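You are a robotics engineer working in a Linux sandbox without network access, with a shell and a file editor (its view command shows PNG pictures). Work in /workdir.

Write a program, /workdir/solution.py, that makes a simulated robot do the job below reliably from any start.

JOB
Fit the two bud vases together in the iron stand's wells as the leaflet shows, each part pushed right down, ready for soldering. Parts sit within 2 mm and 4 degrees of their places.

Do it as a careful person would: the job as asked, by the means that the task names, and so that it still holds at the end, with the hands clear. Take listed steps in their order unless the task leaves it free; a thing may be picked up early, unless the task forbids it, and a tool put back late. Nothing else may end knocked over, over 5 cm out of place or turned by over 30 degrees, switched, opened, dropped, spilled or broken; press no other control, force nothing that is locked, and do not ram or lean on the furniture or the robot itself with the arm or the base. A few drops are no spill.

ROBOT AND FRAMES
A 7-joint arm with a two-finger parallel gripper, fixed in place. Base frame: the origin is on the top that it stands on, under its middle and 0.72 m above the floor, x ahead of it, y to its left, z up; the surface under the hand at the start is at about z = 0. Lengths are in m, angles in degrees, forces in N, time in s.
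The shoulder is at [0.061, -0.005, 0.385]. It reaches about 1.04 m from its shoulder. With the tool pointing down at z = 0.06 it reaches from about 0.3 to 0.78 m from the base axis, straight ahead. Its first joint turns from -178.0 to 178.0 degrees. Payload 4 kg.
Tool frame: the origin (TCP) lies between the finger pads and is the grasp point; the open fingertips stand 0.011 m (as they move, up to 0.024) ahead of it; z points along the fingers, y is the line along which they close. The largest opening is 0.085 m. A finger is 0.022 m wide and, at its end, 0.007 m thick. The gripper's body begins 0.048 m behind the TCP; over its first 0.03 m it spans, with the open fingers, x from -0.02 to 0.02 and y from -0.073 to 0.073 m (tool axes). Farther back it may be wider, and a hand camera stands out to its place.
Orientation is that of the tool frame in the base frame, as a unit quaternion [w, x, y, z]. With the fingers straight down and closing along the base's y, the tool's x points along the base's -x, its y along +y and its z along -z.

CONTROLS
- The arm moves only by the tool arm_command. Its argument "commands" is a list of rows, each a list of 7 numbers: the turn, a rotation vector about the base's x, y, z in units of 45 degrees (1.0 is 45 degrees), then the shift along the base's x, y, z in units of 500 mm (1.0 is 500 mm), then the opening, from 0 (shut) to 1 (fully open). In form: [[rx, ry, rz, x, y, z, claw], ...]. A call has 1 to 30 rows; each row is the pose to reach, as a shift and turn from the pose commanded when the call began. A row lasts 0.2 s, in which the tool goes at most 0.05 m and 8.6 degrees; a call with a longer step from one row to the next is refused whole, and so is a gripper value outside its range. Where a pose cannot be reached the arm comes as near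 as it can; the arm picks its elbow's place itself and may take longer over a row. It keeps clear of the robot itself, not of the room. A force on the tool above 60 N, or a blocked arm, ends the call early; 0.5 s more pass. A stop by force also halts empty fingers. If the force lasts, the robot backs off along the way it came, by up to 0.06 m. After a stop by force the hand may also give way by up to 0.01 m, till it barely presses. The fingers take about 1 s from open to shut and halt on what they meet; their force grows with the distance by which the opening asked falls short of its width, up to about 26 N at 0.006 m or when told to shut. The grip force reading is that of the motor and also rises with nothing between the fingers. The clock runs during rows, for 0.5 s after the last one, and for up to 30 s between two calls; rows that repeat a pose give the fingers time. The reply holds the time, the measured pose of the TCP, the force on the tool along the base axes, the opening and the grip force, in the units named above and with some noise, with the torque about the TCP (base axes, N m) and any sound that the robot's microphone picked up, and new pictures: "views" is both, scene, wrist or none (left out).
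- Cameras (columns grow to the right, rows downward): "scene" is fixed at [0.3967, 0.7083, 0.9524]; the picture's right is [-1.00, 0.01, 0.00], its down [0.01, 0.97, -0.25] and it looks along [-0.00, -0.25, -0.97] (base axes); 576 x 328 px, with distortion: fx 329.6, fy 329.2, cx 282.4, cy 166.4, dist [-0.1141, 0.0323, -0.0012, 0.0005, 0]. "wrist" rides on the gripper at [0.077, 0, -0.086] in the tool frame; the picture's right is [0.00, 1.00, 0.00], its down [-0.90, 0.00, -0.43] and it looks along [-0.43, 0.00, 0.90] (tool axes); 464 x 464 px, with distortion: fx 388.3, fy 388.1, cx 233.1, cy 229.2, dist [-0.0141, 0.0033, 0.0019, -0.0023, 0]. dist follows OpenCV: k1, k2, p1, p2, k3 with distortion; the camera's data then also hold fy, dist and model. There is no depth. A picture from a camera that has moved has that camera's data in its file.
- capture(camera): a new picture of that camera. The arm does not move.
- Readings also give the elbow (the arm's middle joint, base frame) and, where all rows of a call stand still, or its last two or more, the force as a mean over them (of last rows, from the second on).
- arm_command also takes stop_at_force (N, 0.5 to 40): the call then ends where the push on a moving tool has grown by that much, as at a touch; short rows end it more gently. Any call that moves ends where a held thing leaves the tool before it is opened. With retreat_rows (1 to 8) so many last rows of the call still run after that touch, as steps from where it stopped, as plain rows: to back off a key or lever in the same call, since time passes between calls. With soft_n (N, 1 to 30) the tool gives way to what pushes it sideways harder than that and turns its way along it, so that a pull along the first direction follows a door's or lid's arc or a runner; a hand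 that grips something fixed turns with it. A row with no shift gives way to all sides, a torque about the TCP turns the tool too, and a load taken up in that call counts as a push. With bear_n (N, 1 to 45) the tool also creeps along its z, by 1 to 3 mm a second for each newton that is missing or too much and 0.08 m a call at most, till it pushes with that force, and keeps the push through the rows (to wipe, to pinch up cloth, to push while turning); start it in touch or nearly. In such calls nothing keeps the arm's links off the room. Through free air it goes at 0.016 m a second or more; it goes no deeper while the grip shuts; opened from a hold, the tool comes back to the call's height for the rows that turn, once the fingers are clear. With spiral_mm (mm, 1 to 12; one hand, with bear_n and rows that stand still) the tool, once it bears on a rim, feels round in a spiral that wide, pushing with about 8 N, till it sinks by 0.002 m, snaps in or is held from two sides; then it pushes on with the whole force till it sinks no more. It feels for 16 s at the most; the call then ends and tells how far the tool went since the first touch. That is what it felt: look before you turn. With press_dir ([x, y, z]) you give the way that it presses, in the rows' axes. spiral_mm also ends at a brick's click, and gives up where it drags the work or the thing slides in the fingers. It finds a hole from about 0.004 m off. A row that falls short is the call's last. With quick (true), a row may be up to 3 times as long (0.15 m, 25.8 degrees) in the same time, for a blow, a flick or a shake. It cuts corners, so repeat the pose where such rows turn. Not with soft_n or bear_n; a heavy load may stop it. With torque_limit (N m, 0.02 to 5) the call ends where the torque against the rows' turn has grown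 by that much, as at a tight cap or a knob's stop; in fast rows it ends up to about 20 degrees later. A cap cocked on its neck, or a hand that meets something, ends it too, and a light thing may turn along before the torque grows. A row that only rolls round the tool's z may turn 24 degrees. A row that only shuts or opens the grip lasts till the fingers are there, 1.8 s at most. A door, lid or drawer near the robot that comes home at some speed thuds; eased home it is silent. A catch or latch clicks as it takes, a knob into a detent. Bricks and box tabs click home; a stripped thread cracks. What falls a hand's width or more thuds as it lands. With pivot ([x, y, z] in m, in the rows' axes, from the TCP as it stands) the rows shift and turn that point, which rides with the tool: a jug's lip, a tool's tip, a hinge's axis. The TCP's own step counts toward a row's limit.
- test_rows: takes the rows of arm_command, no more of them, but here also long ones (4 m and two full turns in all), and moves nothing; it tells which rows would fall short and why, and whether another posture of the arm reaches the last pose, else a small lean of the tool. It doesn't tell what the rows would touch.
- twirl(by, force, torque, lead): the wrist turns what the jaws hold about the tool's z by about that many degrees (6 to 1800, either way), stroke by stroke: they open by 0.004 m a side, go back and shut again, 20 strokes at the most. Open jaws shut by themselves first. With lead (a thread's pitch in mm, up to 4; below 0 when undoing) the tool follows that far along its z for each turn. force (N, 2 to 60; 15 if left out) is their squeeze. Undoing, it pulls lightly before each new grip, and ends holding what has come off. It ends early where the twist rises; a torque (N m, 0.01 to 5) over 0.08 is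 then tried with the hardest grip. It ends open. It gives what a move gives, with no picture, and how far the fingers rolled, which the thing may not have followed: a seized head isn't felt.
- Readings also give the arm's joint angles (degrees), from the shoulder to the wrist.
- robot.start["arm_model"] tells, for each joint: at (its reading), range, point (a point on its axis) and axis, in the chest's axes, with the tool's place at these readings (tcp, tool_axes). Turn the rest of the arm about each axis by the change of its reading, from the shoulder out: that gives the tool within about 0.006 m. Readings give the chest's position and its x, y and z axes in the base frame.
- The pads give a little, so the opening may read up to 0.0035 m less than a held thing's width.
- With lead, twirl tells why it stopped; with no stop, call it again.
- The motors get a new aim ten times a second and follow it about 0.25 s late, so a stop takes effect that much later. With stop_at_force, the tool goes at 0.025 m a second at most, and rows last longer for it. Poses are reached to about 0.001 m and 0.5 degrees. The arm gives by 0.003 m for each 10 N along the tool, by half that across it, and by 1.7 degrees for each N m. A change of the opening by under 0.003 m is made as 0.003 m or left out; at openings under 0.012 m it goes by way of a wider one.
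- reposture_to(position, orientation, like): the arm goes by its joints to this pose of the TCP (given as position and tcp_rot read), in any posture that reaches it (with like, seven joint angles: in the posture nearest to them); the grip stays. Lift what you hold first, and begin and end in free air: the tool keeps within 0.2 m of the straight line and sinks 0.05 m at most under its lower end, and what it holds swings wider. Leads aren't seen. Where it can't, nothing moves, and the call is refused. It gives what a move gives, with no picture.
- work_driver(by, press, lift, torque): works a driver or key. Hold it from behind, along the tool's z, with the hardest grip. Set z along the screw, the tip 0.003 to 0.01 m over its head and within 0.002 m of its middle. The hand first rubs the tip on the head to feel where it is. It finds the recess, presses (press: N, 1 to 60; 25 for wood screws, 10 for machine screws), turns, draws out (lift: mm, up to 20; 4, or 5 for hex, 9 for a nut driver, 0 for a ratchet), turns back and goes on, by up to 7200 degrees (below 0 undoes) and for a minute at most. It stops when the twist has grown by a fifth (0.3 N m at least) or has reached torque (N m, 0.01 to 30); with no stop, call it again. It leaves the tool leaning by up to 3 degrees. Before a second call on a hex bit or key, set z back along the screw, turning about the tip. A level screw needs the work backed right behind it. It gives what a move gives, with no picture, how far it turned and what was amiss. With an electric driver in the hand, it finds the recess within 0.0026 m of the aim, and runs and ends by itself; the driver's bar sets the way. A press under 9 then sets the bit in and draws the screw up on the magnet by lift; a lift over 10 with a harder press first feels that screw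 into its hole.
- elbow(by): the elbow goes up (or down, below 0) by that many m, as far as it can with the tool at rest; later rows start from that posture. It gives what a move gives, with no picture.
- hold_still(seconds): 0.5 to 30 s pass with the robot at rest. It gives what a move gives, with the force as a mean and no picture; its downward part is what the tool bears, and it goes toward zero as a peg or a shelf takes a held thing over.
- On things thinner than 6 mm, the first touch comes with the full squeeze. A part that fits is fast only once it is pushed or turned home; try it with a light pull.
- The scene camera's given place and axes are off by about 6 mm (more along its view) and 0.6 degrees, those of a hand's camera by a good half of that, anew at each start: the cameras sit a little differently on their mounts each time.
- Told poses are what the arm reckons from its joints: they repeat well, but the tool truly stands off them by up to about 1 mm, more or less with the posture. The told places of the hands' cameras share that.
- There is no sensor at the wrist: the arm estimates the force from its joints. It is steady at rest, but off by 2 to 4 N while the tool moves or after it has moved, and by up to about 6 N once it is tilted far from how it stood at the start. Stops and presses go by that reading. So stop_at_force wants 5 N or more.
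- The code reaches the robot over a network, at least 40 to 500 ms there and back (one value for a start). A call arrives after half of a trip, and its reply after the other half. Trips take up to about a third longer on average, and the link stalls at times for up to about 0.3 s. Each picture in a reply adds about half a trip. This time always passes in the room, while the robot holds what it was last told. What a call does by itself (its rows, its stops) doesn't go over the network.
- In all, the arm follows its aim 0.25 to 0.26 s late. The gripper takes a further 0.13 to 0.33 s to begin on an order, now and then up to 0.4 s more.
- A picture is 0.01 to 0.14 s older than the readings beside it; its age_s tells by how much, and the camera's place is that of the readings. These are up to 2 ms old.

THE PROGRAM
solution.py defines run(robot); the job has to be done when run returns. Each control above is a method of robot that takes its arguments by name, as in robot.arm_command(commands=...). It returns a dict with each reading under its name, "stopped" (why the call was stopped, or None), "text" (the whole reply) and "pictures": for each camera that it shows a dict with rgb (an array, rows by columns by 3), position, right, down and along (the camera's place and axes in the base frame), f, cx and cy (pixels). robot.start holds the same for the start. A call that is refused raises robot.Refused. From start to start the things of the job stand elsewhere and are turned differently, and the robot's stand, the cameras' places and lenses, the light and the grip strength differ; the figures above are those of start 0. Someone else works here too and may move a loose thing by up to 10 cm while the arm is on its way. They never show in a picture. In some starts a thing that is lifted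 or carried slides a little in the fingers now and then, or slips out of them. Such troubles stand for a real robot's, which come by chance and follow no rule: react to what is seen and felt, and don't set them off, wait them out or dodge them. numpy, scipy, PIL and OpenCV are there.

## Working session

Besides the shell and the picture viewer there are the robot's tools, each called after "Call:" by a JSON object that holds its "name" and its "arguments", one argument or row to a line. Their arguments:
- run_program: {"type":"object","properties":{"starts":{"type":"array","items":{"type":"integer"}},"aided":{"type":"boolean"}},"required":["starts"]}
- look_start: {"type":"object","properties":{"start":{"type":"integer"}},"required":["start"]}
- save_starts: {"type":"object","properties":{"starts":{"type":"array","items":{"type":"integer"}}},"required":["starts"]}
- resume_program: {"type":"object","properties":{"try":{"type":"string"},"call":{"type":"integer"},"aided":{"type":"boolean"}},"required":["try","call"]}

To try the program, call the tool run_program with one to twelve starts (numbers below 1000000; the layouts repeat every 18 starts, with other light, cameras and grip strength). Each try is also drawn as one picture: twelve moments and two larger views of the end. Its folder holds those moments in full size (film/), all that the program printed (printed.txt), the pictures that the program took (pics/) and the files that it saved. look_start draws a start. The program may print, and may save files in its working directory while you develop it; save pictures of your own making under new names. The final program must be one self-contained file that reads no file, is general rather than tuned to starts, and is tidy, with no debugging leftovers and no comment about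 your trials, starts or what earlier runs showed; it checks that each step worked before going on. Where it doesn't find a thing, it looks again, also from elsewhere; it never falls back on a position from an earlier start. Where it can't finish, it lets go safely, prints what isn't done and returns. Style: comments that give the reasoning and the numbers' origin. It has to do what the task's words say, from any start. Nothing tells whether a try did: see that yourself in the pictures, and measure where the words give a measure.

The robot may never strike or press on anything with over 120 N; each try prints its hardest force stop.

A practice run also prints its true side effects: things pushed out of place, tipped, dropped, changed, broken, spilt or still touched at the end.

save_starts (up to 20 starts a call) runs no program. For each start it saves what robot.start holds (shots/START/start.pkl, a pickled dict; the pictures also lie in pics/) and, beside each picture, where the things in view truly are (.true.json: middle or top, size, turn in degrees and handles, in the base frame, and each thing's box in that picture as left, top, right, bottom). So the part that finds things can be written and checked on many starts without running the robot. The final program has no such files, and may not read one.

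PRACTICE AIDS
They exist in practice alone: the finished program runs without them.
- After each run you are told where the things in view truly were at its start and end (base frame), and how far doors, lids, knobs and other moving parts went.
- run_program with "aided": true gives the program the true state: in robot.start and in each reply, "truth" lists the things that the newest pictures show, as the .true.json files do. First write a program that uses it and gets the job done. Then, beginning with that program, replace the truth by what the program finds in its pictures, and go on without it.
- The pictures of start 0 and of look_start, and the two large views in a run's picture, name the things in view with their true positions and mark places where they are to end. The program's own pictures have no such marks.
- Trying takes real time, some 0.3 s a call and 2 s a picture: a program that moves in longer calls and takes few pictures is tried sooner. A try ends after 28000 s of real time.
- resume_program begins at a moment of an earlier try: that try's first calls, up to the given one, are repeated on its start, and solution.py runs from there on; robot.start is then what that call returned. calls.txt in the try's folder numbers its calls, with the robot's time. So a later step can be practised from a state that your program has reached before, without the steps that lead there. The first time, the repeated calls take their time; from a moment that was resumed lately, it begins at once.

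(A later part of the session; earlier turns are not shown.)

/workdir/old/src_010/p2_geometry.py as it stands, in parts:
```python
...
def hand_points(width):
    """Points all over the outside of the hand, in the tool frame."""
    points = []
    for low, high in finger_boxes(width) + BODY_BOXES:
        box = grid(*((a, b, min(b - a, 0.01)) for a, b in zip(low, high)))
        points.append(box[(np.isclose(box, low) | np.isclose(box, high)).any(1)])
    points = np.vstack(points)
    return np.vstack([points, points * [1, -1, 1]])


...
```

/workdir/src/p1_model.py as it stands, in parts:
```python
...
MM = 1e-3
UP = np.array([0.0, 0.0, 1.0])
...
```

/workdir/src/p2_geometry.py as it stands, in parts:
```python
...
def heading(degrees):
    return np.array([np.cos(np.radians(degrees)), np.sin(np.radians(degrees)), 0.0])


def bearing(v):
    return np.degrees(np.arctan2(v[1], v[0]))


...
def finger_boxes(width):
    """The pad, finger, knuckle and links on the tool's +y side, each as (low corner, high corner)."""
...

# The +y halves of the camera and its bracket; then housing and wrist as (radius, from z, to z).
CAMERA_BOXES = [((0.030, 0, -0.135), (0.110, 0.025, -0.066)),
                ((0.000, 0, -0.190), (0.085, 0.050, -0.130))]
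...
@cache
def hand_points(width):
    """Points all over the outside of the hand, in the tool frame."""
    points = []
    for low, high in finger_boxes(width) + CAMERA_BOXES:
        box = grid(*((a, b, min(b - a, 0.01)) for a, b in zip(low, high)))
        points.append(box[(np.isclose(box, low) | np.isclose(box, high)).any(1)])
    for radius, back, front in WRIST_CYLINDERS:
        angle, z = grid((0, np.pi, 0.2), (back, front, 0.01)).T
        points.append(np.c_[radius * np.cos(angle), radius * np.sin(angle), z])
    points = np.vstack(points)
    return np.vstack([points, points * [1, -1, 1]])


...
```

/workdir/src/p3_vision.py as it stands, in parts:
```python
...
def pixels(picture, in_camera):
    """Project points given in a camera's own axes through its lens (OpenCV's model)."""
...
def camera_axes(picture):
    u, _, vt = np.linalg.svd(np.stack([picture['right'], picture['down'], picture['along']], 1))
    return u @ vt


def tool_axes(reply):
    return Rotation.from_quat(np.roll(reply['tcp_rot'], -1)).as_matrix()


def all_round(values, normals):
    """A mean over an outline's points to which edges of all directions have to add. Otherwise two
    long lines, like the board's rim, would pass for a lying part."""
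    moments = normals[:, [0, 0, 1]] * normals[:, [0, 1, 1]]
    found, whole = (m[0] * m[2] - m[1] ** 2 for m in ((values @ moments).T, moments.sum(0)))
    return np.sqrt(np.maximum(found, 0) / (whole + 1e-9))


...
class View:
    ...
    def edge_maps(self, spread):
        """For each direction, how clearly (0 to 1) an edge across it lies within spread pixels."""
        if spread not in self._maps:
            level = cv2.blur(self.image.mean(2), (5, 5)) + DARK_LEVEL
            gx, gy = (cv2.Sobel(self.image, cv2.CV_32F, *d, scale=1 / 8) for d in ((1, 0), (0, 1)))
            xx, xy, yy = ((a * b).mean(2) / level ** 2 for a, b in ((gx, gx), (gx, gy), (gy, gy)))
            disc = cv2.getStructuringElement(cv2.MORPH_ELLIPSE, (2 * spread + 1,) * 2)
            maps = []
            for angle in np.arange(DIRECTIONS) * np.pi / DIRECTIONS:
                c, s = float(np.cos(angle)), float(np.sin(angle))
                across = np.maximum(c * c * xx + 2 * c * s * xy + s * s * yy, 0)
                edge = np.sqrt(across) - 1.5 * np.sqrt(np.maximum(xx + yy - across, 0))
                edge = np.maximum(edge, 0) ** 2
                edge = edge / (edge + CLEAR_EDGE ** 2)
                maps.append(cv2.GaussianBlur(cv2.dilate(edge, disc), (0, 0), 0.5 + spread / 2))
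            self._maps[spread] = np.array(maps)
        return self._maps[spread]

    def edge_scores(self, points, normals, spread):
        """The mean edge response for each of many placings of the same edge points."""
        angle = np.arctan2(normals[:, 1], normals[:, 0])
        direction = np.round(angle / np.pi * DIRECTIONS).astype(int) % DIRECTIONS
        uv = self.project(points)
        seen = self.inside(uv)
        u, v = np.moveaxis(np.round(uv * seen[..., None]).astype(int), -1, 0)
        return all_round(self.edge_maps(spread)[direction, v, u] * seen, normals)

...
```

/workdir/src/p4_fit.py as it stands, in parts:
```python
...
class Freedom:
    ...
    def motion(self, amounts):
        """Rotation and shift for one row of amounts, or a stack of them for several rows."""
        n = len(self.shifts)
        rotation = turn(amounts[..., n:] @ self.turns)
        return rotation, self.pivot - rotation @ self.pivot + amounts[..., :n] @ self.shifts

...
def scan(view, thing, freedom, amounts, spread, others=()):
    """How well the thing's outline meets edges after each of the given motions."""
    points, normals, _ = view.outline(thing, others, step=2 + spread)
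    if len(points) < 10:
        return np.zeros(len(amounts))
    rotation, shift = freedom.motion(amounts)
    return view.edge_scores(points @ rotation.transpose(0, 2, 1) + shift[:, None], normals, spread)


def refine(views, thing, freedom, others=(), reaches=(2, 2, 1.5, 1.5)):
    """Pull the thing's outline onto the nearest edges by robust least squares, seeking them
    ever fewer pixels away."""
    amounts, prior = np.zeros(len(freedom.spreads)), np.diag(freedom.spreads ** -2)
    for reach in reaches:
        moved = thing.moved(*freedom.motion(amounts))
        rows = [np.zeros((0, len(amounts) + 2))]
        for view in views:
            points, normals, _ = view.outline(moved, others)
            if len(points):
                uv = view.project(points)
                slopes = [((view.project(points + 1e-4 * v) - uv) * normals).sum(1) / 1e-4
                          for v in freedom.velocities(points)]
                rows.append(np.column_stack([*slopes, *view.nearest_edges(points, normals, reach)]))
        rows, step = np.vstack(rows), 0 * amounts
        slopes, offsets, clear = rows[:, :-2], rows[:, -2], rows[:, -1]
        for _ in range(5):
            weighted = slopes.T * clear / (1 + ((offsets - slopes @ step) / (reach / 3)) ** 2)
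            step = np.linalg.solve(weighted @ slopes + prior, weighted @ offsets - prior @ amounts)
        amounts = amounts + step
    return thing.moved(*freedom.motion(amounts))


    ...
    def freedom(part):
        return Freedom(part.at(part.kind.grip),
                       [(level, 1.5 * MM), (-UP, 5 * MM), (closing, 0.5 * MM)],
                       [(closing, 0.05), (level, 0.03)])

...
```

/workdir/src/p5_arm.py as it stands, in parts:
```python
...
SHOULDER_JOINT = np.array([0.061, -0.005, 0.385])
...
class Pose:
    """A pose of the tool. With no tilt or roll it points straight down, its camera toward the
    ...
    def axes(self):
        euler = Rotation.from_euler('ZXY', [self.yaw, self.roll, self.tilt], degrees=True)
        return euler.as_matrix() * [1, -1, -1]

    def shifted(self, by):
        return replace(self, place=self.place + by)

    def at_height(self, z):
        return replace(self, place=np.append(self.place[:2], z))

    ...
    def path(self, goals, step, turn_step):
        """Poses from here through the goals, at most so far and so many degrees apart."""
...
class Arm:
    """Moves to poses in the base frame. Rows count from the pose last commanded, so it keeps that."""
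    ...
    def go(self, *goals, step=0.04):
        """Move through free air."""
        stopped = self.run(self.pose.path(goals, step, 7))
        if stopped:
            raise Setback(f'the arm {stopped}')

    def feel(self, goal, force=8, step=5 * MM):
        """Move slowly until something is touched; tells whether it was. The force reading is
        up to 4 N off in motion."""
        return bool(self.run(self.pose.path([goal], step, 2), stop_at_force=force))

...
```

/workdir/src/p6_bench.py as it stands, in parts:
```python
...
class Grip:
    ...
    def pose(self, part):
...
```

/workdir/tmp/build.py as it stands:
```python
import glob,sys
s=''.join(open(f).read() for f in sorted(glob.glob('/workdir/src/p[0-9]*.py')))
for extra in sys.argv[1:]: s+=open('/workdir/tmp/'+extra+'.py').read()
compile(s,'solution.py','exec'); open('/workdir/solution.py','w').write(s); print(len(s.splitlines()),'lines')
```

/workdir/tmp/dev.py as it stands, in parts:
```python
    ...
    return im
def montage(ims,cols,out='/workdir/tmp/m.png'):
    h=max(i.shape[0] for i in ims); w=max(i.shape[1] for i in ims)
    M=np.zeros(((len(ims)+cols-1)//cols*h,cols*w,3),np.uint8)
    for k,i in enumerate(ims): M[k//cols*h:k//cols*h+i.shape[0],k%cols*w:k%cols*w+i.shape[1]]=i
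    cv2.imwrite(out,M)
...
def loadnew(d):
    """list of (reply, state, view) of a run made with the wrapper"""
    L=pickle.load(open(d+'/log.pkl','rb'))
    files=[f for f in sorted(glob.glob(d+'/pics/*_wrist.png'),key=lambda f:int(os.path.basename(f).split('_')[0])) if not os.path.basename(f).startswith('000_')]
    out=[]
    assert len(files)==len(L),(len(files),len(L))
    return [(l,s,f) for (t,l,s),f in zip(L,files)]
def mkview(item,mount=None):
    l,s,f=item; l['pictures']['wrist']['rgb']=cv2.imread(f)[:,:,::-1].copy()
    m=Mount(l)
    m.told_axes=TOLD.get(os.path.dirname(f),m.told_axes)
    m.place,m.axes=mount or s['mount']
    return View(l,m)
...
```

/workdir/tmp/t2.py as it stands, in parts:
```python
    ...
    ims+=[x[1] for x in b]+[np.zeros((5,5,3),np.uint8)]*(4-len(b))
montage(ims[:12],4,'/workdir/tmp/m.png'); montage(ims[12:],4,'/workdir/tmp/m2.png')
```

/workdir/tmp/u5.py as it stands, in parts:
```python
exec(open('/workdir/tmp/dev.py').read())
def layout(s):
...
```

```bash
cd /workdir && grep -n -B12 -A6 -m1 'PRINT' runs/012_start15/dbg.txt | cut -c1-200; echo; grep -A12 '#414' runs/012_start15/dbg.txt | cut -c1-200;  echo; grep -n -B8 -A14 -m1 'PRINT' runs/012_start1/dbg.txt | cut -c1-200; grep stock runs/012_start16/dbg.txt | cut -c280-
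```

```text
126- 538.4 #318   held [-0.1  0.1 20.5] lean 0.0 like 0.79 err [-0.7 -0.1  0. ] tilt 0 z 12.0 F [1.0, 0.6, 1.1]
127- 547.1 #323   held [-0.2  0.1 20.7] lean 0.6 like 0.89 err [-0.2 -0.3  0. ] tilt 0 z 251.1 F [1.7, 1.8, -0.5]
128- 547.1 #323   aim 1 [0. 0. 0.] seat z 172.7 yaw -90 tilt 0.2 roll -0.1
129- 552.5 #326   held [-0.2  0.1 20.6] lean 0.4 like 0.87 err [-0.1 -0.3  0.1] tilt 0 z 207.2 F [0.3, 1.5, 0.7]
130- 558.8 #328   touch True base z 173.0 [-0.6, 1.6, -0.6]
131- 562.2 #331   held [-0.4  0.1 20.7] lean 1.2 like 0.78 err [ 0.1 -0.  -0.4] tilt 0 z 172.9 F [-0.2, 0.9, -0.5]
132- 568.5 #336   done bead 1 est off [ 0. -0.] like 0.81 ('true off', array([0. , 0.1]), 'z', 0.173, 'tilt', 0) [ 0.2 -0.1]
133- 568.5 #337 == neck [-21.  76.  34.] lean 0 h 35 yaw 0 tilt 0 open 40 crowd 2.5
134- 575.5 #339   confirm moved [-0.1 -0.   0. ] like 0.76 err [-0.3  0.2  0. ] tilt 0
135- 575.5 #340 == neck [-21.  76.  34.] lean 0 h 35 yaw 0 tilt 0 open 40 crowd 2.5
136- 579.7 #343   confirm moved [-0.2 -0.2  0. ] like 0.76 err [-0.6  0.2  0. ] tilt 0
137- 583.3 #345   ! stopped stopped in row 6: the force on the tool changed by as much as was aske [0.7 0.8 9.7] [1.8, 2.6, -0.8] {'stop_at_force': 8}
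138: 583.3 #345 PRINT Setback: the hand met something on its way down to a neck.
139- 598.0 #352 stock True 0s mou 0.81 [-253   56   26] | mou 0.79 [ 135 -104   26] | nec 0.75 [-21  76  34] | nec 0.75 [235   5  34]
140- 598.0 #353 == neck [-21.  76.  34.] lean 0 h 35 yaw 10 tilt 0 open 40 crowd 2.5
141- 605.4 #355   confirm moved [ 0.  -0.2  0. ] like 0.72 err [-0.5  0.3  0. ] tilt 0
142- 605.4 #356 == neck [-21.  76.  34.] lean 0 h 35 yaw 0 tilt 0 open 40 crowd 2.5
143- 610.5 #359   confirm moved [ 0.  -0.1  0. ] like 0.75 err [-0.5  0.1  0. ] tilt 0
144- 614.1 #361   ! stopped stopped in row 6: the force on the tool changed by as much as was aske [0.8 0.7 9.4] [0.9, 1.9, 1.7] {'stop_at_force': 8}

 732.1 #414 stock True 1s mou 0.80 [-253   56   26] | mou 0.76 [ 135 -104   26] | nec 0.78 [-21  76  34] | nec 0.78 [235   5  34]
 732.1 #415 == neck [-21.  76.  34.] lean 0 h 35 yaw 0 tilt 0 open 40 crowd 2.5
 739.4 #417   confirm moved [0.1 0.2 0. ] like 0.76 err [-0.1  0.4  0. ] tilt 0
 739.4 #418 == neck [-21.  76.  34.] lean 0 h 35 yaw 10 tilt 0 open 40 crowd 2.5
 743.8 #421   confirm moved [-0.  -0.4  0. ] like 0.76 err [-0.4  0.2  0. ] tilt 0
 748.2 #424   confirm moved [-0.2  0.1  0. ] like 0.70 err [-0.4  0.4  0. ] tilt 0
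 751.0 #426   width 0.0204 36.9
 751.9 #427   held [-0.5  0.1  3.8] lean 0.0 like 0.63 err [ 0.1 -0.   0. ] tilt 0 z 12.0 F [-0.9, 0.1, -0.1]
 760.0 #432   held [0.4 0.1 2.6] lean 0.6 like 0.76 err [ 0.7 -0.   1. ] tilt 0 z 253.1 F [0.7, -0.8, -0.9]
 760.0 #432   aim -1 [0. 0. 0.] seat z 182.7 yaw 90 tilt -0.0 roll 0.1
 765.1 #435   held [0.4 0.1 2.6] lean 0.4 like 0.74 err [ 0.7 -0.5  1.3] tilt 0 z 206.4 F [-0.1, 1.2, 0.6]
 770.0 #437   touch True base z 184.4 [1.5, 1.1, -1.1]
 773.3 #440   held [0.6 0.1 2.5] lean 1.0 like 0.76 err [0.9 0.3 1.3] tilt 0 z 184.5 F [0.7, 1.3, -1.7]

26- 137.5 #75   touch True base z 28.9 [-0.5, -3.0, -1.2]
27- 140.6 #78   held [ 0.   0.2 14.4] lean 0.1 like 0.66 err [-0.1 -0.3  0.9] tilt 0 z 29.0 F [0.0, -2.7, -1.5]
28- 147.1 #83   done foot 1 est off [0.1 0. ] like 0.77 ('true off', array([0.7, 0.3]), 'z', 0.028, 'tilt', 0) [-0.1  0.1]
29- 147.1 #84 == bead [-34. -81.  17.] lean 0 h 5 yaw 60 tilt 0 open 46 crowd 2.5
30- 156.1 #87   confirm moved [ 0.2 -2.7  0. ] like 0.50 err [-0.6 -0.6  0. ] tilt 0
31- 156.1 #88 == bead [-36. -83.  17.] lean 0 h 5 yaw 60 tilt 0 open 46 crowd 2.5
32- 160.3 #91   confirm moved [ 0.  -0.2  0. ] like 0.47 err [-0.8 -0.6  0. ] tilt 0
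33- 162.7 #93   ! stopped stopped in row 3: the force on the tool changed by as much as was aske [ 0.5 -0.2 29.1] [-0.7, -2.0, -1.6] {'stop_at_force': 8}
34: 162.7 #93 PRINT Setback: the hand met something on its way down to a bead.
35- 176.9 #100 stock True 29s bea 0.84 [207 -90  17] | mou 0.78 [214 104  26] | mou 0.74 [-208   67   26] | bea 0.70 [-202  -38   17] | bel 0.69 [-38 103  55] | bea 0.68 [-176    5   17] | sho 0.67 [-
36- 176.9 #100 == bead [-36. -84.  17.] lean 0 None
37- 176.9 #101 == bead [-176.    5.   17.] lean 0 h 5 yaw 0 tilt 0 open 46 crowd 2.5
38- 213.8 #103   confirm moved [-0.   0.2  0. ] like 0.70 err [-0.2 -0.8  0. ] tilt 0
39- 213.8 #104 == bead [-175.    5.   17.] lean 0 h 5 yaw 0 tilt 0 open 46 crowd 2.5
40- 217.8 #107   confirm moved [-0.1 -0.2  0. ] like 0.66 err [-0.4 -0.9  0. ] tilt 0
41- 221.8 #110   confirm moved [-0.1  0.   0. ] like 0.74 err [-0.5 -0.8  0. ] tilt 0
42- 224.5 #112   width 0.0267 32.5
43- 225.2 #113   held [-0.2  0.1 20.3] lean 0.0 like 0.77 err [-0.5 -0.6  0. ] tilt 0 z 12.0 F [0.2, -3.3, 0.3]
44- 233.0 #118   held [-0.4  0.1 20.3] lean 1.1 like 0.78 err [-1.2  0.1 -0.3] tilt 0 z 134.9 F [0.2, -4.0, -1.7]
45- 233.0 #118   aim -1 [0. 0. 0.] seat z 55.7 yaw 90 tilt -0.0 roll 0.1
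46- 237.7 #121   held [-0.1  0.1 20.1] lean 0.9 like 0.78 err [-1.  -0.1  0.2] tilt 1 z 90.4 F [-0.8, -2.6, -1.1]
47- 243.7 #123   touch True base z 56.3 [-1.5, -3.8, 2.1]
48- 246.8 #126   held [ 0.2  0.1 19.9] lean 1.1 like 0.73 err [-0.3 -0.1  0.2] tilt 0 z 56.4 F [0.9, -2.7, 0.6]
 -45   55] | bel 0.46 [254 -86  55] | bea 0.45 [-176    7   26] lean 89 | nec 0.58 [235   5  34] | nec 0.56 [-148   87   34]
  17] | bel 0.55 [-258  -45   55] | bel 0.46 [254 -88  55] | nec 0.64 [235   5  34] | nec 0.63 [-148   87   34]
 -45   55] | bel 0.46 [254 -86  54] | nec 0.58 [-148   87   34] | nec 0.58 [235   5  34] | bea 0.43 [-112   43   26] lean 90
45   55] | bel 0.45 [254 -87  55] | bea 0.45 [216  50  17] | nec 0.64 [-148   87   34] | nec 0.64 [235   5  34]
```

```bash
cd /workdir && ls runs/012_start15/film runs/012_start15/pics | head -20; sed -n '340,347p' runs/012_start15/calls.txt; cat > tmp/x2.py <<'E'

def run(robot):
    import builtins
    print=builtins.print
    arm=Arm(robot)
    print(arm.reply['position'],arm.pose.yaw,arm.reply['joint angles'])
    arm.opening=0.0398
    arm.feel(arm.pose.shifted(-.015*UP))
    for k in range(15):
        arm.run([arm.pose.shifted(-.002*UP)]*4)
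        r=arm.reply; print(r['position'],r.get('mean force',r['force']),r['wrist_torque'],r['joint angles'],r['stopped'],flush=True)
        if np.linalg.norm(r['force'])>12: break
    robot.capture(camera='scene')
E
python3 tmp/build.py x2
```

```text
runs/012_start15/film:
00_0s.png
01_40s.png
02_80s.png
03_120s.png
04_171s.png
05_245s.png
06_306s.png
07_421s.png
08_583s.png
09_718s.png
10_842s.png
11_956s.png

runs/012_start15/pics:
000_scene.json
000_scene.png
000_wrist.json
000_wrist.png
004_wrist.json
340 576.0 s test_rows
341 577.9 s arm_command
342 578.9 s arm_command
343 579.7 s arm_command
344 581.3 s arm_command
345 583.3 s arm_command
346 585.3 s arm_command
347 589.4 s arm_command
1448 lines
```

Call:
{"name": "resume_program", "arguments": {
  "try": "012_start15",
  "call": 343,
  "aided": true
}}

```text
start 15: the program ran to its end; ended at 604 s after 17 calls; force stops 0; side effects: bv belly r is still touched; bv shoulder r is still touched; picture: runs/013_start15/film.png
truly, at the start (base frame, m): vase foot middle [0.484, 0.414, 0.036], turned 135.0 degrees; vase foot middle [0.287, 0.352, 0.036], turned 103.0 degrees; brass bead middle [0.455, 0.317, 0.017], turned 40.0 degrees; brass bead middle [0.313, 0.584, 0.017], turned 64.0 degrees; engraved belly middle [0.445, 0.247, 0.055], turned 135.0 degrees; engraved belly middle [0.257, 0.612, 0.055], turned -42.0 degrees; vase shoulder middle [0.374, 0.284, 0.036], turned -142.0 degrees; vase shoulder middle [0.228, 0.411, 0.036], turned -162.0 degrees; brass bead middle [0.357, 0.548, 0.017], turned 112.0 degrees; brass bead middle [0.458, 0.485, 0.017], turned -156.0 degrees; vase neck middle [0.404, 0.495, 0.035], turned 173.0 degrees; vase neck middle [0.173, 0.626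, 0.035], turned 135.0 degrees; flared mouth middle [0.554, 0.317, 0.026], turned 161.0 degrees; flared mouth middle [0.167, 0.478, 0.026], turned 6.0 degrees; bud vase leaflet middle [0.118, 0.269, 0.133], turned 137.0 degrees; iron soldering stand middle [0.336, 0.456, 0.023], turned 135.0 degrees
truly, at the end (base frame, m): vase foot middle [0.304, 0.488, 0.051], turned 45.0 degrees; vase foot middle [0.367, 0.424, 0.051], turned -177.0 degrees; engraved belly middle [0.304, 0.488, 0.108], turned 95.0 degrees; vase shoulder middle [0.304, 0.488, 0.168], turned -163.0 degrees; vase neck middle [0.404, 0.495, 0.035], turned 173.0 degrees; vase neck middle [0.173, 0.626, 0.035], turned 135.0 degrees; flared mouth middle [0.554, 0.317, 0.026], turned 161.0 degrees; flared mouth middle [0.167, 0.478, 0.026], turned 6.0 degrees; iron soldering stand middle [0.336, 0.456, 0.023], turned 135.0 degrees; vase parts board middle [0.336, 0.456, 0.01], turned 135.0 degrees; bud vase leaflet middle [0.118, 0.269, 0.133], turned 137.0 degrees; water dish middle [0.705, 0.274, 0.028], turned 135.0 degrees
[0.4047, 0.4946, 0.0959] 44.922392319490655 [62.6, 58.9, 15.3, 71.3, -16.6, 51.7, 0.8]
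[0.4046, 0.495, 0.0786] [-1.28, 1.24, 0.47] [-0.24, -0.33, -0.03] [62.4, 60.5, 14.8, 71.4, -16.9, 50.0, 1.0] None
[0.4046, 0.4947, 0.0767] [0.42, 2.63, 0.71] [-0.39, -0.05, -0.01] [62.3, 60.7, 14.8, 71.4, -16.9, 49.8, 1.0] None
[0.4046, 0.4949, 0.0745] [-1.07, 2.46, 0.42] [-0.35, -0.24, 0.06] [62.3, 60.9, 14.7, 71.4, -16.9, 49.6, 1.0] None
[0.4047, 0.495, 0.0732] [0.91, 3.98, 1.86] [-0.7, 0.1, 0.07] [62.3, 61.1, 14.8, 71.0, -16.9, 49.9, 0.9] None
[0.4048, 0.4951, 0.0727] [1.73, 2.74, 4.09] [-0.5, 0.14, 0.06] [62.3, 61.3, 14.8, 70.7, -16.8, 50.2, 0.9] None
[0.4046, 0.4947, 0.0689] [-0.18, 1.64, -1.33] [-0.51, -0.26, -0.1] [62.2, 61.4, 14.6, 71.4, -17.0, 49.1, 1.1] None
[0.4047, 0.4948, 0.067] [0.54, 3.42, -0.3] [-0.64, -0.05, -0.09] [62.2, 61.6, 14.5, 71.3, -17.0, 48.9, 1.1] None
[0.4048, 0.4946, 0.0648] [1.63, 0.16, 1.04] [-0.11, 0.11, -0.04] [62.2, 61.8, 14.5, 71.3, -17.0, 48.7, 1.1] None
[0.4048, 0.4947, 0.0628] [0.13, 1.79, 0.16] [-0.45, -0.13, -0.02] [62.1, 62.0, 14.4, 71.3, -17.0, 48.5, 1.1] None
[0.4047, 0.4947, 0.0612] [-0.52, 1.35, 1.7] [-0.43, -0.15, 0.0] [62.1, 62.3, 14.5, 71.0, -17.0, 48.7, 1.0] None
[0.4049, 0.4952, 0.0607] [0.34, 2.42, 2.8] [-0.66, -0.01, -0.06] [62.2, 62.5, 14.5, 70.6, -16.9, 49.1, 0.9] None
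[0.4051, 0.4958, 0.06] [2.47, 1.75, 5.5] [-0.7, 0.37, -0.08] [62.2, 62.7, 14.5, 70.2, -16.9, 49.5, 0.8] None
[0.4054, 0.4963, 0.0596] [2.23, 2.06, 7.81] [-0.78, 0.34, -0.1] [62.2, 62.9, 14.6, 69.9, -16.8, 49.8, 0.7] None
[0.4055, 0.4962, 0.0594] [2.08, 1.15, 9.48] [-0.82, 0.38, -0.12] [62.2, 63.0, 14.6, 69.6, -16.8, 50.0, 0.6] None
[0.4056, 0.4974, 0.0589] [1.06, 2.12, 11.61] [-1.04, 0.2, -0.1] [62.2, 63.3, 14.6, 69.0, -16.7, 50.5, 0.5] None
```

```bash
cd /workdir && python3 -c "
import cv2,glob
for f in sorted(glob.glob('runs/013_start15/film/*')): print(f,cv2.imread(f).shape)
print(cv2.imread('runs/013_start15/film.png').shape)"
```

```text
runs/013_start15/film/00_0s.png (400, 640, 3)
runs/013_start15/film/01_28s.png (400, 640, 3)
runs/013_start15/film/02_58s.png (400, 640, 3)
runs/013_start15/film/03_93s.png (400, 640, 3)
runs/013_start15/film/04_120s.png (400, 640, 3)
runs/013_start15/film/05_152s.png (400, 640, 3)
runs/013_start15/film/06_195s.png (400, 640, 3)
runs/013_start15/film/07_245s.png (400, 640, 3)
runs/013_start15/film/08_306s.png (400, 640, 3)
runs/013_start15/film/09_421s.png (400, 640, 3)
runs/013_start15/film/10_525s.png (400, 640, 3)
runs/013_start15/film/11_604s.png (400, 640, 3)
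(1000, 1280, 3)
```

View /workdir/runs/013_start15/film.png

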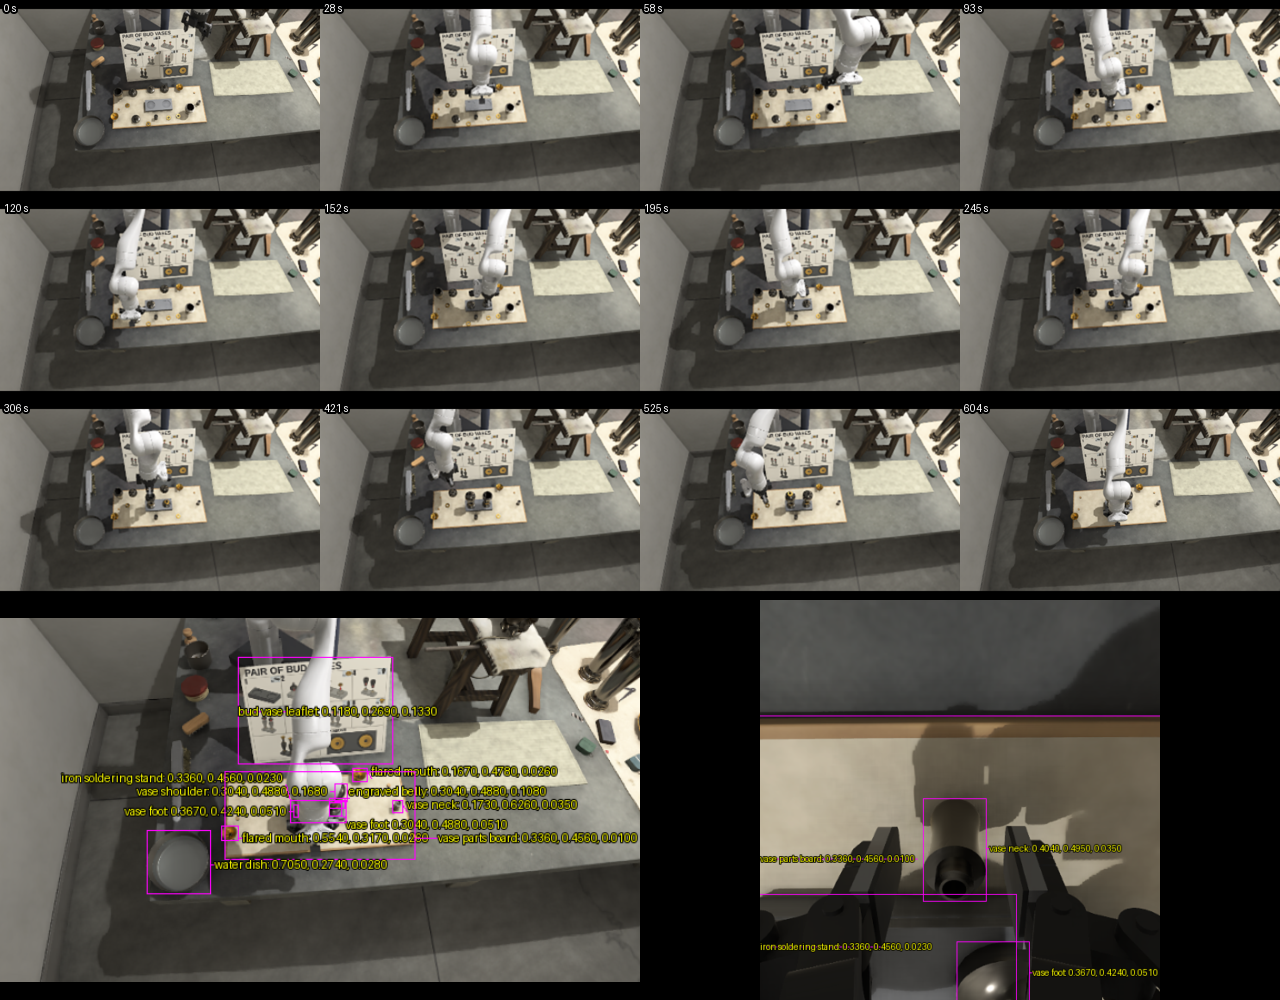

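```bash
cd /workdir && cat > tmp/x3.py <<'E'

def run(robot):
    import builtins,pickle
    print=builtins.print
    arm=Arm(robot); pic=robot.start['pictures']['scene']; out=[]
    c=np.array(pic['position'])+.27*np.array(pic['along']); az=bearing(c-SHOULDER_JOINT)
    arm.opening=.04
    arm.go(arm.pose.at_height(.4)); arm.go(Pose(.5*heading(az),az+90).at_height(.45))
    def shot(p):
        p=p.shifted(.09*p.axes[:,2]); arm.run(arm.pose.path([p],.04,7)); arm.run([arm.pose]*2,views='scene'); out.append(arm.reply); print(arm.reply['position'],p.place,arm.reply['joint angles'])
    shot(Pose(c,az+90,0,-80))
    shot(Pose(c,az+90,0,-100))
    arm.opening=.085; shot(Pose(c,az+90,0,-100))
    # roll about the tool's z
    for k in range(2):
        r=robot.arm_command(commands=[[*(arm.pose.axes[:,2]*(i+1)*-7.5/45),0,0,0,.47] for i in range(6)]+[[*(arm.pose.axes[:,2]*-1),0,0,0,.47]]*2,views='scene'); out.append(r); print(r['text'])
    pickle.dump(out,open('hand.pkl','wb'))
E
python3 tmp/build.py x3
```

```text
1452 lines
```

Call:
{"name": "run_program", "arguments": {
  "starts": [0],
  "aided": true
}}

```text
start 0: the program ran to its end; ended at 22 s after 10 calls; force stops 0; side effects: none; picture: runs/014_start0/film.png
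truly, at the start (base frame, m): vase foot middle [0.487, 0.446, 0.036], turned -149.0 degrees; vase foot middle [0.321, 0.618, 0.036], turned -115.0 degrees; brass bead middle [0.414, 0.472, 0.017], turned -48.0 degrees; brass bead middle [0.216, 0.583, 0.017], turned 135.0 degrees; engraved belly middle [0.445, 0.247, 0.055], turned 135.0 degrees; engraved belly middle [0.127, 0.566, 0.055], turned 135.0 degrees; vase shoulder middle [0.328, 0.338, 0.036], turned 5.0 degrees; vase shoulder middle [0.195, 0.471, 0.036], turned 97.0 degrees; brass bead middle [0.421, 0.378, 0.017], turned 135.0 degrees; brass bead middle [0.233, 0.534, 0.017], turned 166.0 degrees; vase neck middle [0.39, 0.508, 0.035], turned 49.0 degrees; vase neck middle [0.169, 0.607, 0.035], turned 28.0 degrees; flared mouth middle [0.548, 0.35, 0.026], turned 135.0 degrees; flared mouth middle [0.235, 0.648, 0.026], turned 20.0 degrees; hand brush middle [0.544, 0.085, 0.039], turned -129.0 degrees; water dish middle [0.705, 0.274, 0.028], turned 135.0 degrees
truly, at the end (base frame, m): vase foot middle [0.321, 0.618, 0.036], turned -115.0 degrees; brass bead middle [0.216, 0.583, 0.017], turned 135.0 degrees; engraved belly middle [0.445, 0.247, 0.055], turned 135.0 degrees; engraved belly middle [0.127, 0.566, 0.055], turned 135.0 degrees; vase shoulder middle [0.195, 0.471, 0.036], turned 97.0 degrees; brass bead middle [0.233, 0.534, 0.017], turned 166.0 degrees; vase neck middle [0.169, 0.607, 0.035], turned 28.0 degrees; flared mouth middle [0.548, 0.35, 0.026], turned 135.0 degrees; flared mouth middle [0.235, 0.648, 0.026], turned 20.0 degrees
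[0.4367, 0.7202, 0.675] [0.4365213  0.7199601  0.67522266] [57.1, 28.0, -8.8, 67.5, 34.0, 5.5, 59.9]
[0.4365, 0.7203, 0.7062] [0.4365213  0.7199601  0.70647934] [75.7, 30.4, 22.4, 78.8, 8.9, -28.6, 69.9]
[0.4365, 0.7203, 0.7061] [0.4365213  0.7199601  0.70647934] [75.7, 30.4, 22.4, 78.8, 8.9, -28.6, 69.9]
time_s: 18.9
position: [0.4361, 0.7203, 0.7063]
tcp_rot: [0.454, -0.098, 0.636, 0.616]
force: [-0.4, 2.5, 2.2]
mean force: [-0.3, 2.23, 2.13]
wrist_torque: [-0.65, -0.02, -0.58]
width: 0.0405
grasp_force: 0.0
joint angles: [85.6, 33.0, 39.9, 79.3, 15.1, -30.1, 99.6]
elbow: [0.0851, 0.231, 0.736]
joints allow a turn about the tool's z of: [360.0, -210.0]
chest position: [-0.0001, 0.0001, 0.3848]
chest axes: [[1.0, 0.0, 0.0], [0.0, 1.0, 0.0], [0.0, 0.0, 1.0]]
time_s: 21.6
position: [0.4365, 0.7204, 0.706]
tcp_rot: [0.655, -0.333, 0.549, 0.399]
force: [0.1, 3.6, 1.0]
mean force: [0.09, 2.82, 1.38]
wrist_torque: [-0.48, -0.08, -0.56]
width: 0.0405
grasp_force: 0.0
joint angles: [94.0, 38.1, 58.0, 79.7, 20.9, -33.6, 126.9]
elbow: [0.05, 0.264, 0.713]
joints allow a turn about the tool's z of: [360.0, -170.0]
chest position: [-0.0001, 0.0001, 0.3848]
chest axes: [[1.0, 0.0, 0.0], [0.0, 1.0, 0.0], [0.0, 0.0, 1.0]]
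```

```bash
cd /workdir && cat > tmp/v2.py <<'E'
exec(open('/workdir/tmp/dev.py').read())
R=pickle.load(open('/workdir/runs/014_start0/hand.pkl','rb')); ims=[]
for r in (R[1],R[4]):
    pic=r['pictures']['scene']; T=tool_axes(r); tcp=np.array(r['position'])
    eye=T.T@(pic['position']-tcp); print(eye)
    # rectify on the tool's plane that faces the camera
    sc=4; a=np.arange(-130,130,1/sc)*MM; z=np.arange(-260,40,1/sc)*MM; A,Z=np.meshgrid(a,z,indexing='ij')
    ax=1 if abs(eye[0])>abs(eye[1]) else 0
    P=np.zeros(A.shape+(3,)); P[...,ax]=A; P[...,2]=Z
    uv=pixels(pic,(P@T.T+tcp-pic['position'])@camera_axes(pic)).astype(np.float32)
    im=cv2.remap((255*(pic['rgb'][:,:,::-1]/255.)**.6).astype(np.uint8),uv[...,0],uv[...,1],cv2.INTER_CUBIC)
    for t in range(-120,121,20): cv2.line(im,(0,(t+130)*sc),(im.shape[1],(t+130)*sc),(0,160,0) if t else (0,0,255),1); cv2.putText(im,'xy'[ax]+str(t),(0,(t+130)*sc),0,.5,(0,255,255),1)
    for t in range(-240,21,20): cv2.line(im,((t+260)*sc,0),((t+260)*sc,im.shape[0]),(0,160,0),1); cv2.putText(im,str(t),((t+260)*sc,15),0,.5,(0,255,255),1)
    ims.append(im)
cv2.imwrite('/workdir/tmp/m.png',ims[0]); cv2.imwrite('/workdir/tmp/m2.png',ims[1])
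E
python3 tmp/v2.py
```

```text
[0.03  0.247 0.014]
[-0.248  0.03   0.015]
```

View /workdir/tmp/m.png

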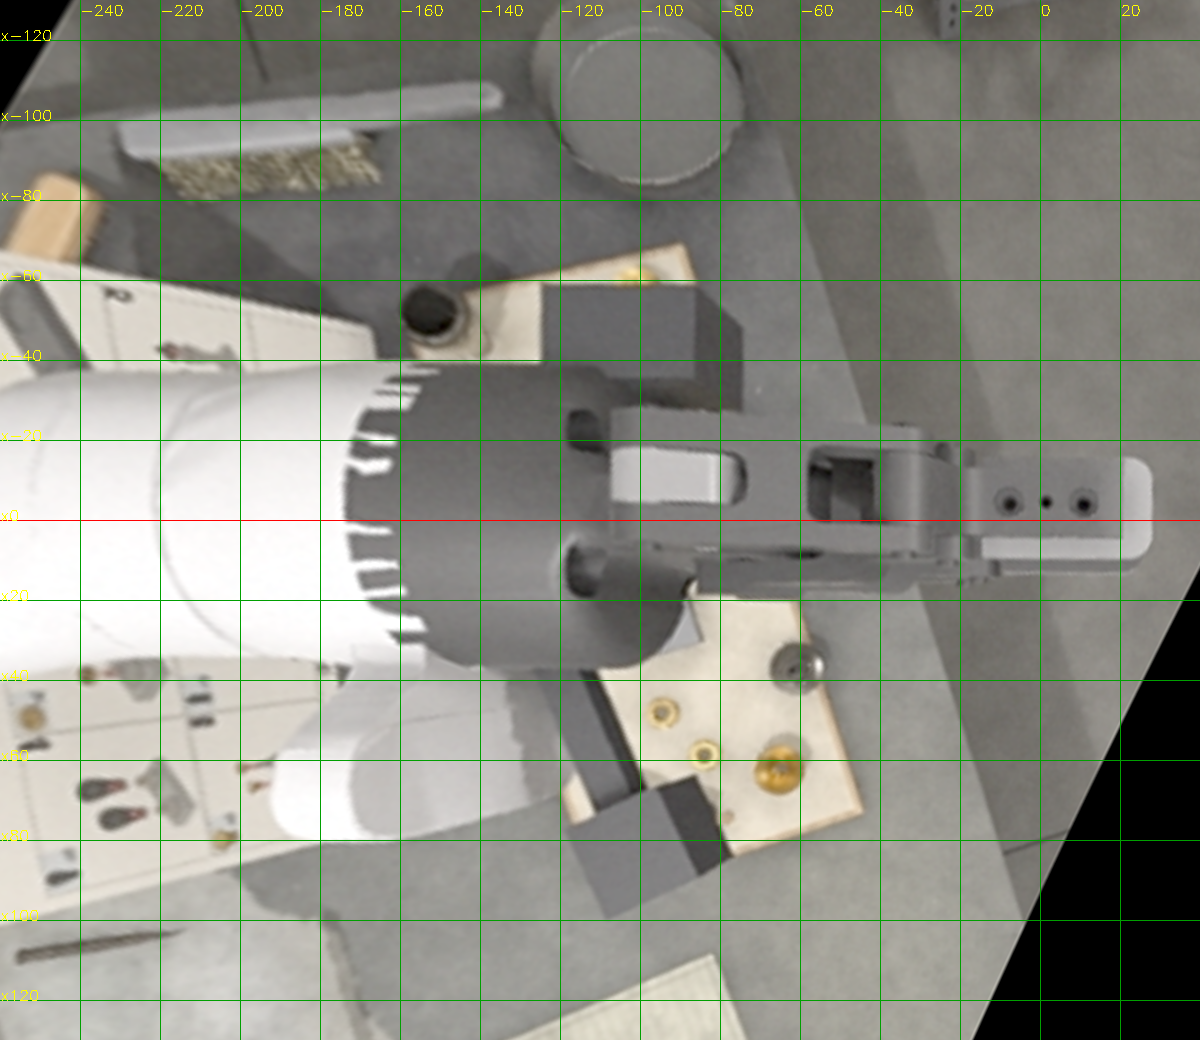

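View /workdir/tmp/m2.png

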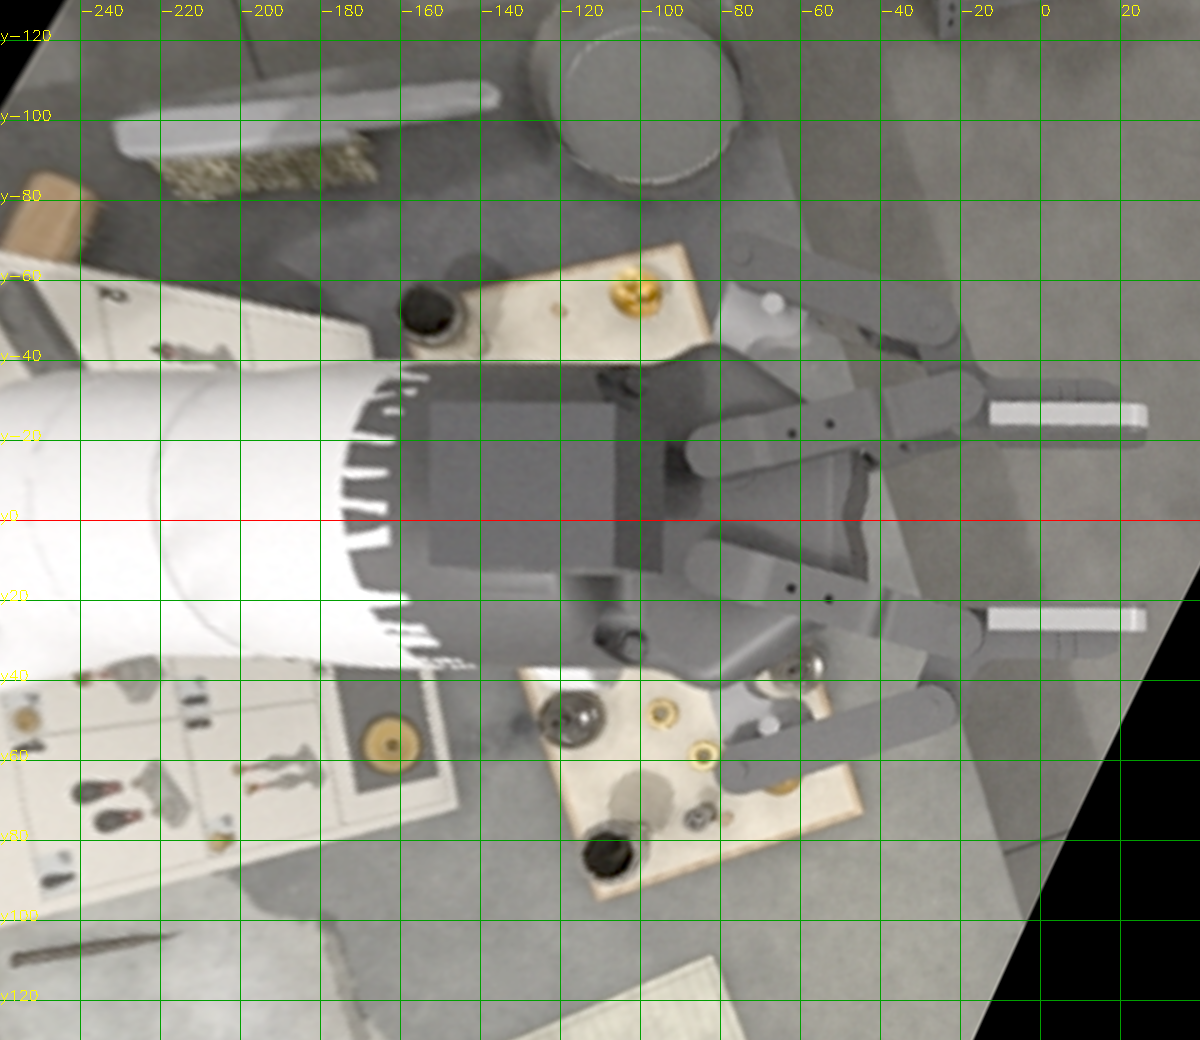

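```bash
cd /workdir && python3 - <<'E'
s=open('src/p2_geometry.py').read()
a=s.index("# The +y halves of the camera and its bracket"); b=s.index('@cache\ndef hand_points')
s=s[:a]+'''# The +y halves of the two cameras and of the plug at the hand's back, measured from pictures of
# the hand. Then the wrist, as (radius, from z, to z).
BODY_BOXES = [((0.030, 0, -0.135), (0.100, 0.022, -0.076)),
              ((0.000, 0, -0.190), (0.080, 0.048, -0.128)),
              ((-0.053, 0, -0.120), (-0.030, 0.018, -0.081))]
WRIST_CYLINDERS = [(0.039, -0.250, -0.078), (0.048, -0.350, -0.250)]


'''+s[b:]
s=s.replace('finger_boxes(width) + CAMERA_BOXES','finger_boxes(width) + BODY_BOXES')
open('src/p2_geometry.py','w').write(s)

s=open('src/p4_fit.py').read()
old=s[s.index("    rotation, shift = freedom.motion(amounts)\n    return view.edge_scores"):s.index("def refine(")]
s=s.replace(old,'''    scores = []
    for first in range(0, len(amounts), 1000):      # a thousand at a time, to spare the memory
        rotation, shift = freedom.motion(amounts[first:first + 1000])
        placed = points @ rotation.transpose(0, 2, 1) + shift[:, None]
        scores.append(view.edge_scores(placed, normals, spread))
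    return np.concatenate(scores)


''')
open('src/p4_fit.py','w').write(s)
s=open('src/p3_vision.py').read()
s=s.replace("self._maps[spread] = np.array(maps)","self._maps[spread] = np.array(maps, np.float16)")
s=s.replace("all_round(self.edge_maps(spread)[direction, v, u] * seen, normals)","all_round(self.edge_maps(spread)[direction, v, u].astype(float) * seen, normals)")
open('src/p3_vision.py','w').write(s)
E
python3 tmp/mem.py; cat > tmp/v3.py <<'E'
exec(open('/workdir/tmp/dev.py').read())
L=loadnew('/workdir/runs/012_start1'); ims=[]
for it in L:
    if 140<it[0]['time_s']<176 or 380<it[0]['time_s']<392:
        v=mkview(it); im=(255*(v.picture['rgb'][:,:,::-1]/255.)**.7).astype(np.uint8).copy(); cv2.putText(im,str(it[0]['time_s']),(5,20),0,.6,(0,0,255),2); ims.append(im)
        print(it[0]['time_s'],[(t['centre'],t['tilt']) for t in it[0]['truth'] if 'belly' in t['name']])
montage(ims[:9],3)
E
python3 tmp/v3.py
```

```text
start 10 MB peak 10 now
import 91 MB peak 91 now
load 172 MB peak 103 now
views 172 MB peak 122 now
board 172 MB peak 130 now
stand 172 MB peak 136 now
cal 196 MB peak 196 now
stock 196 MB peak 179 now
grips 196 MB peak 179 now
check 196 MB peak 190 now
140.6 [([0.436, 0.502, 0.055], 0), ([0.231, 0.414, 0.055], 0)]
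147.1 [([0.436, 0.502, 0.055], 0), ([0.231, 0.414, 0.055], 0)]
156.1 [([0.436, 0.502, 0.055], 0), ([0.308, 0.406, 0.034], 78)]
160.3 [([0.436, 0.502, 0.055], 0), ([0.308, 0.406, 0.034], 78)]
169.7 [([0.436, 0.502, 0.055], 0), ([0.308, 0.406, 0.034], 78)]
173.3 [([0.436, 0.502, 0.055], 0), ([0.308, 0.406, 0.034], 78)]
382.8 [([0.367, 0.425, 0.109], 0), ([0.308, 0.406, 0.034], 78)]
390.2 [([0.367, 0.425, 0.109], 0), ([0.308, 0.406, 0.034], 78)]
```

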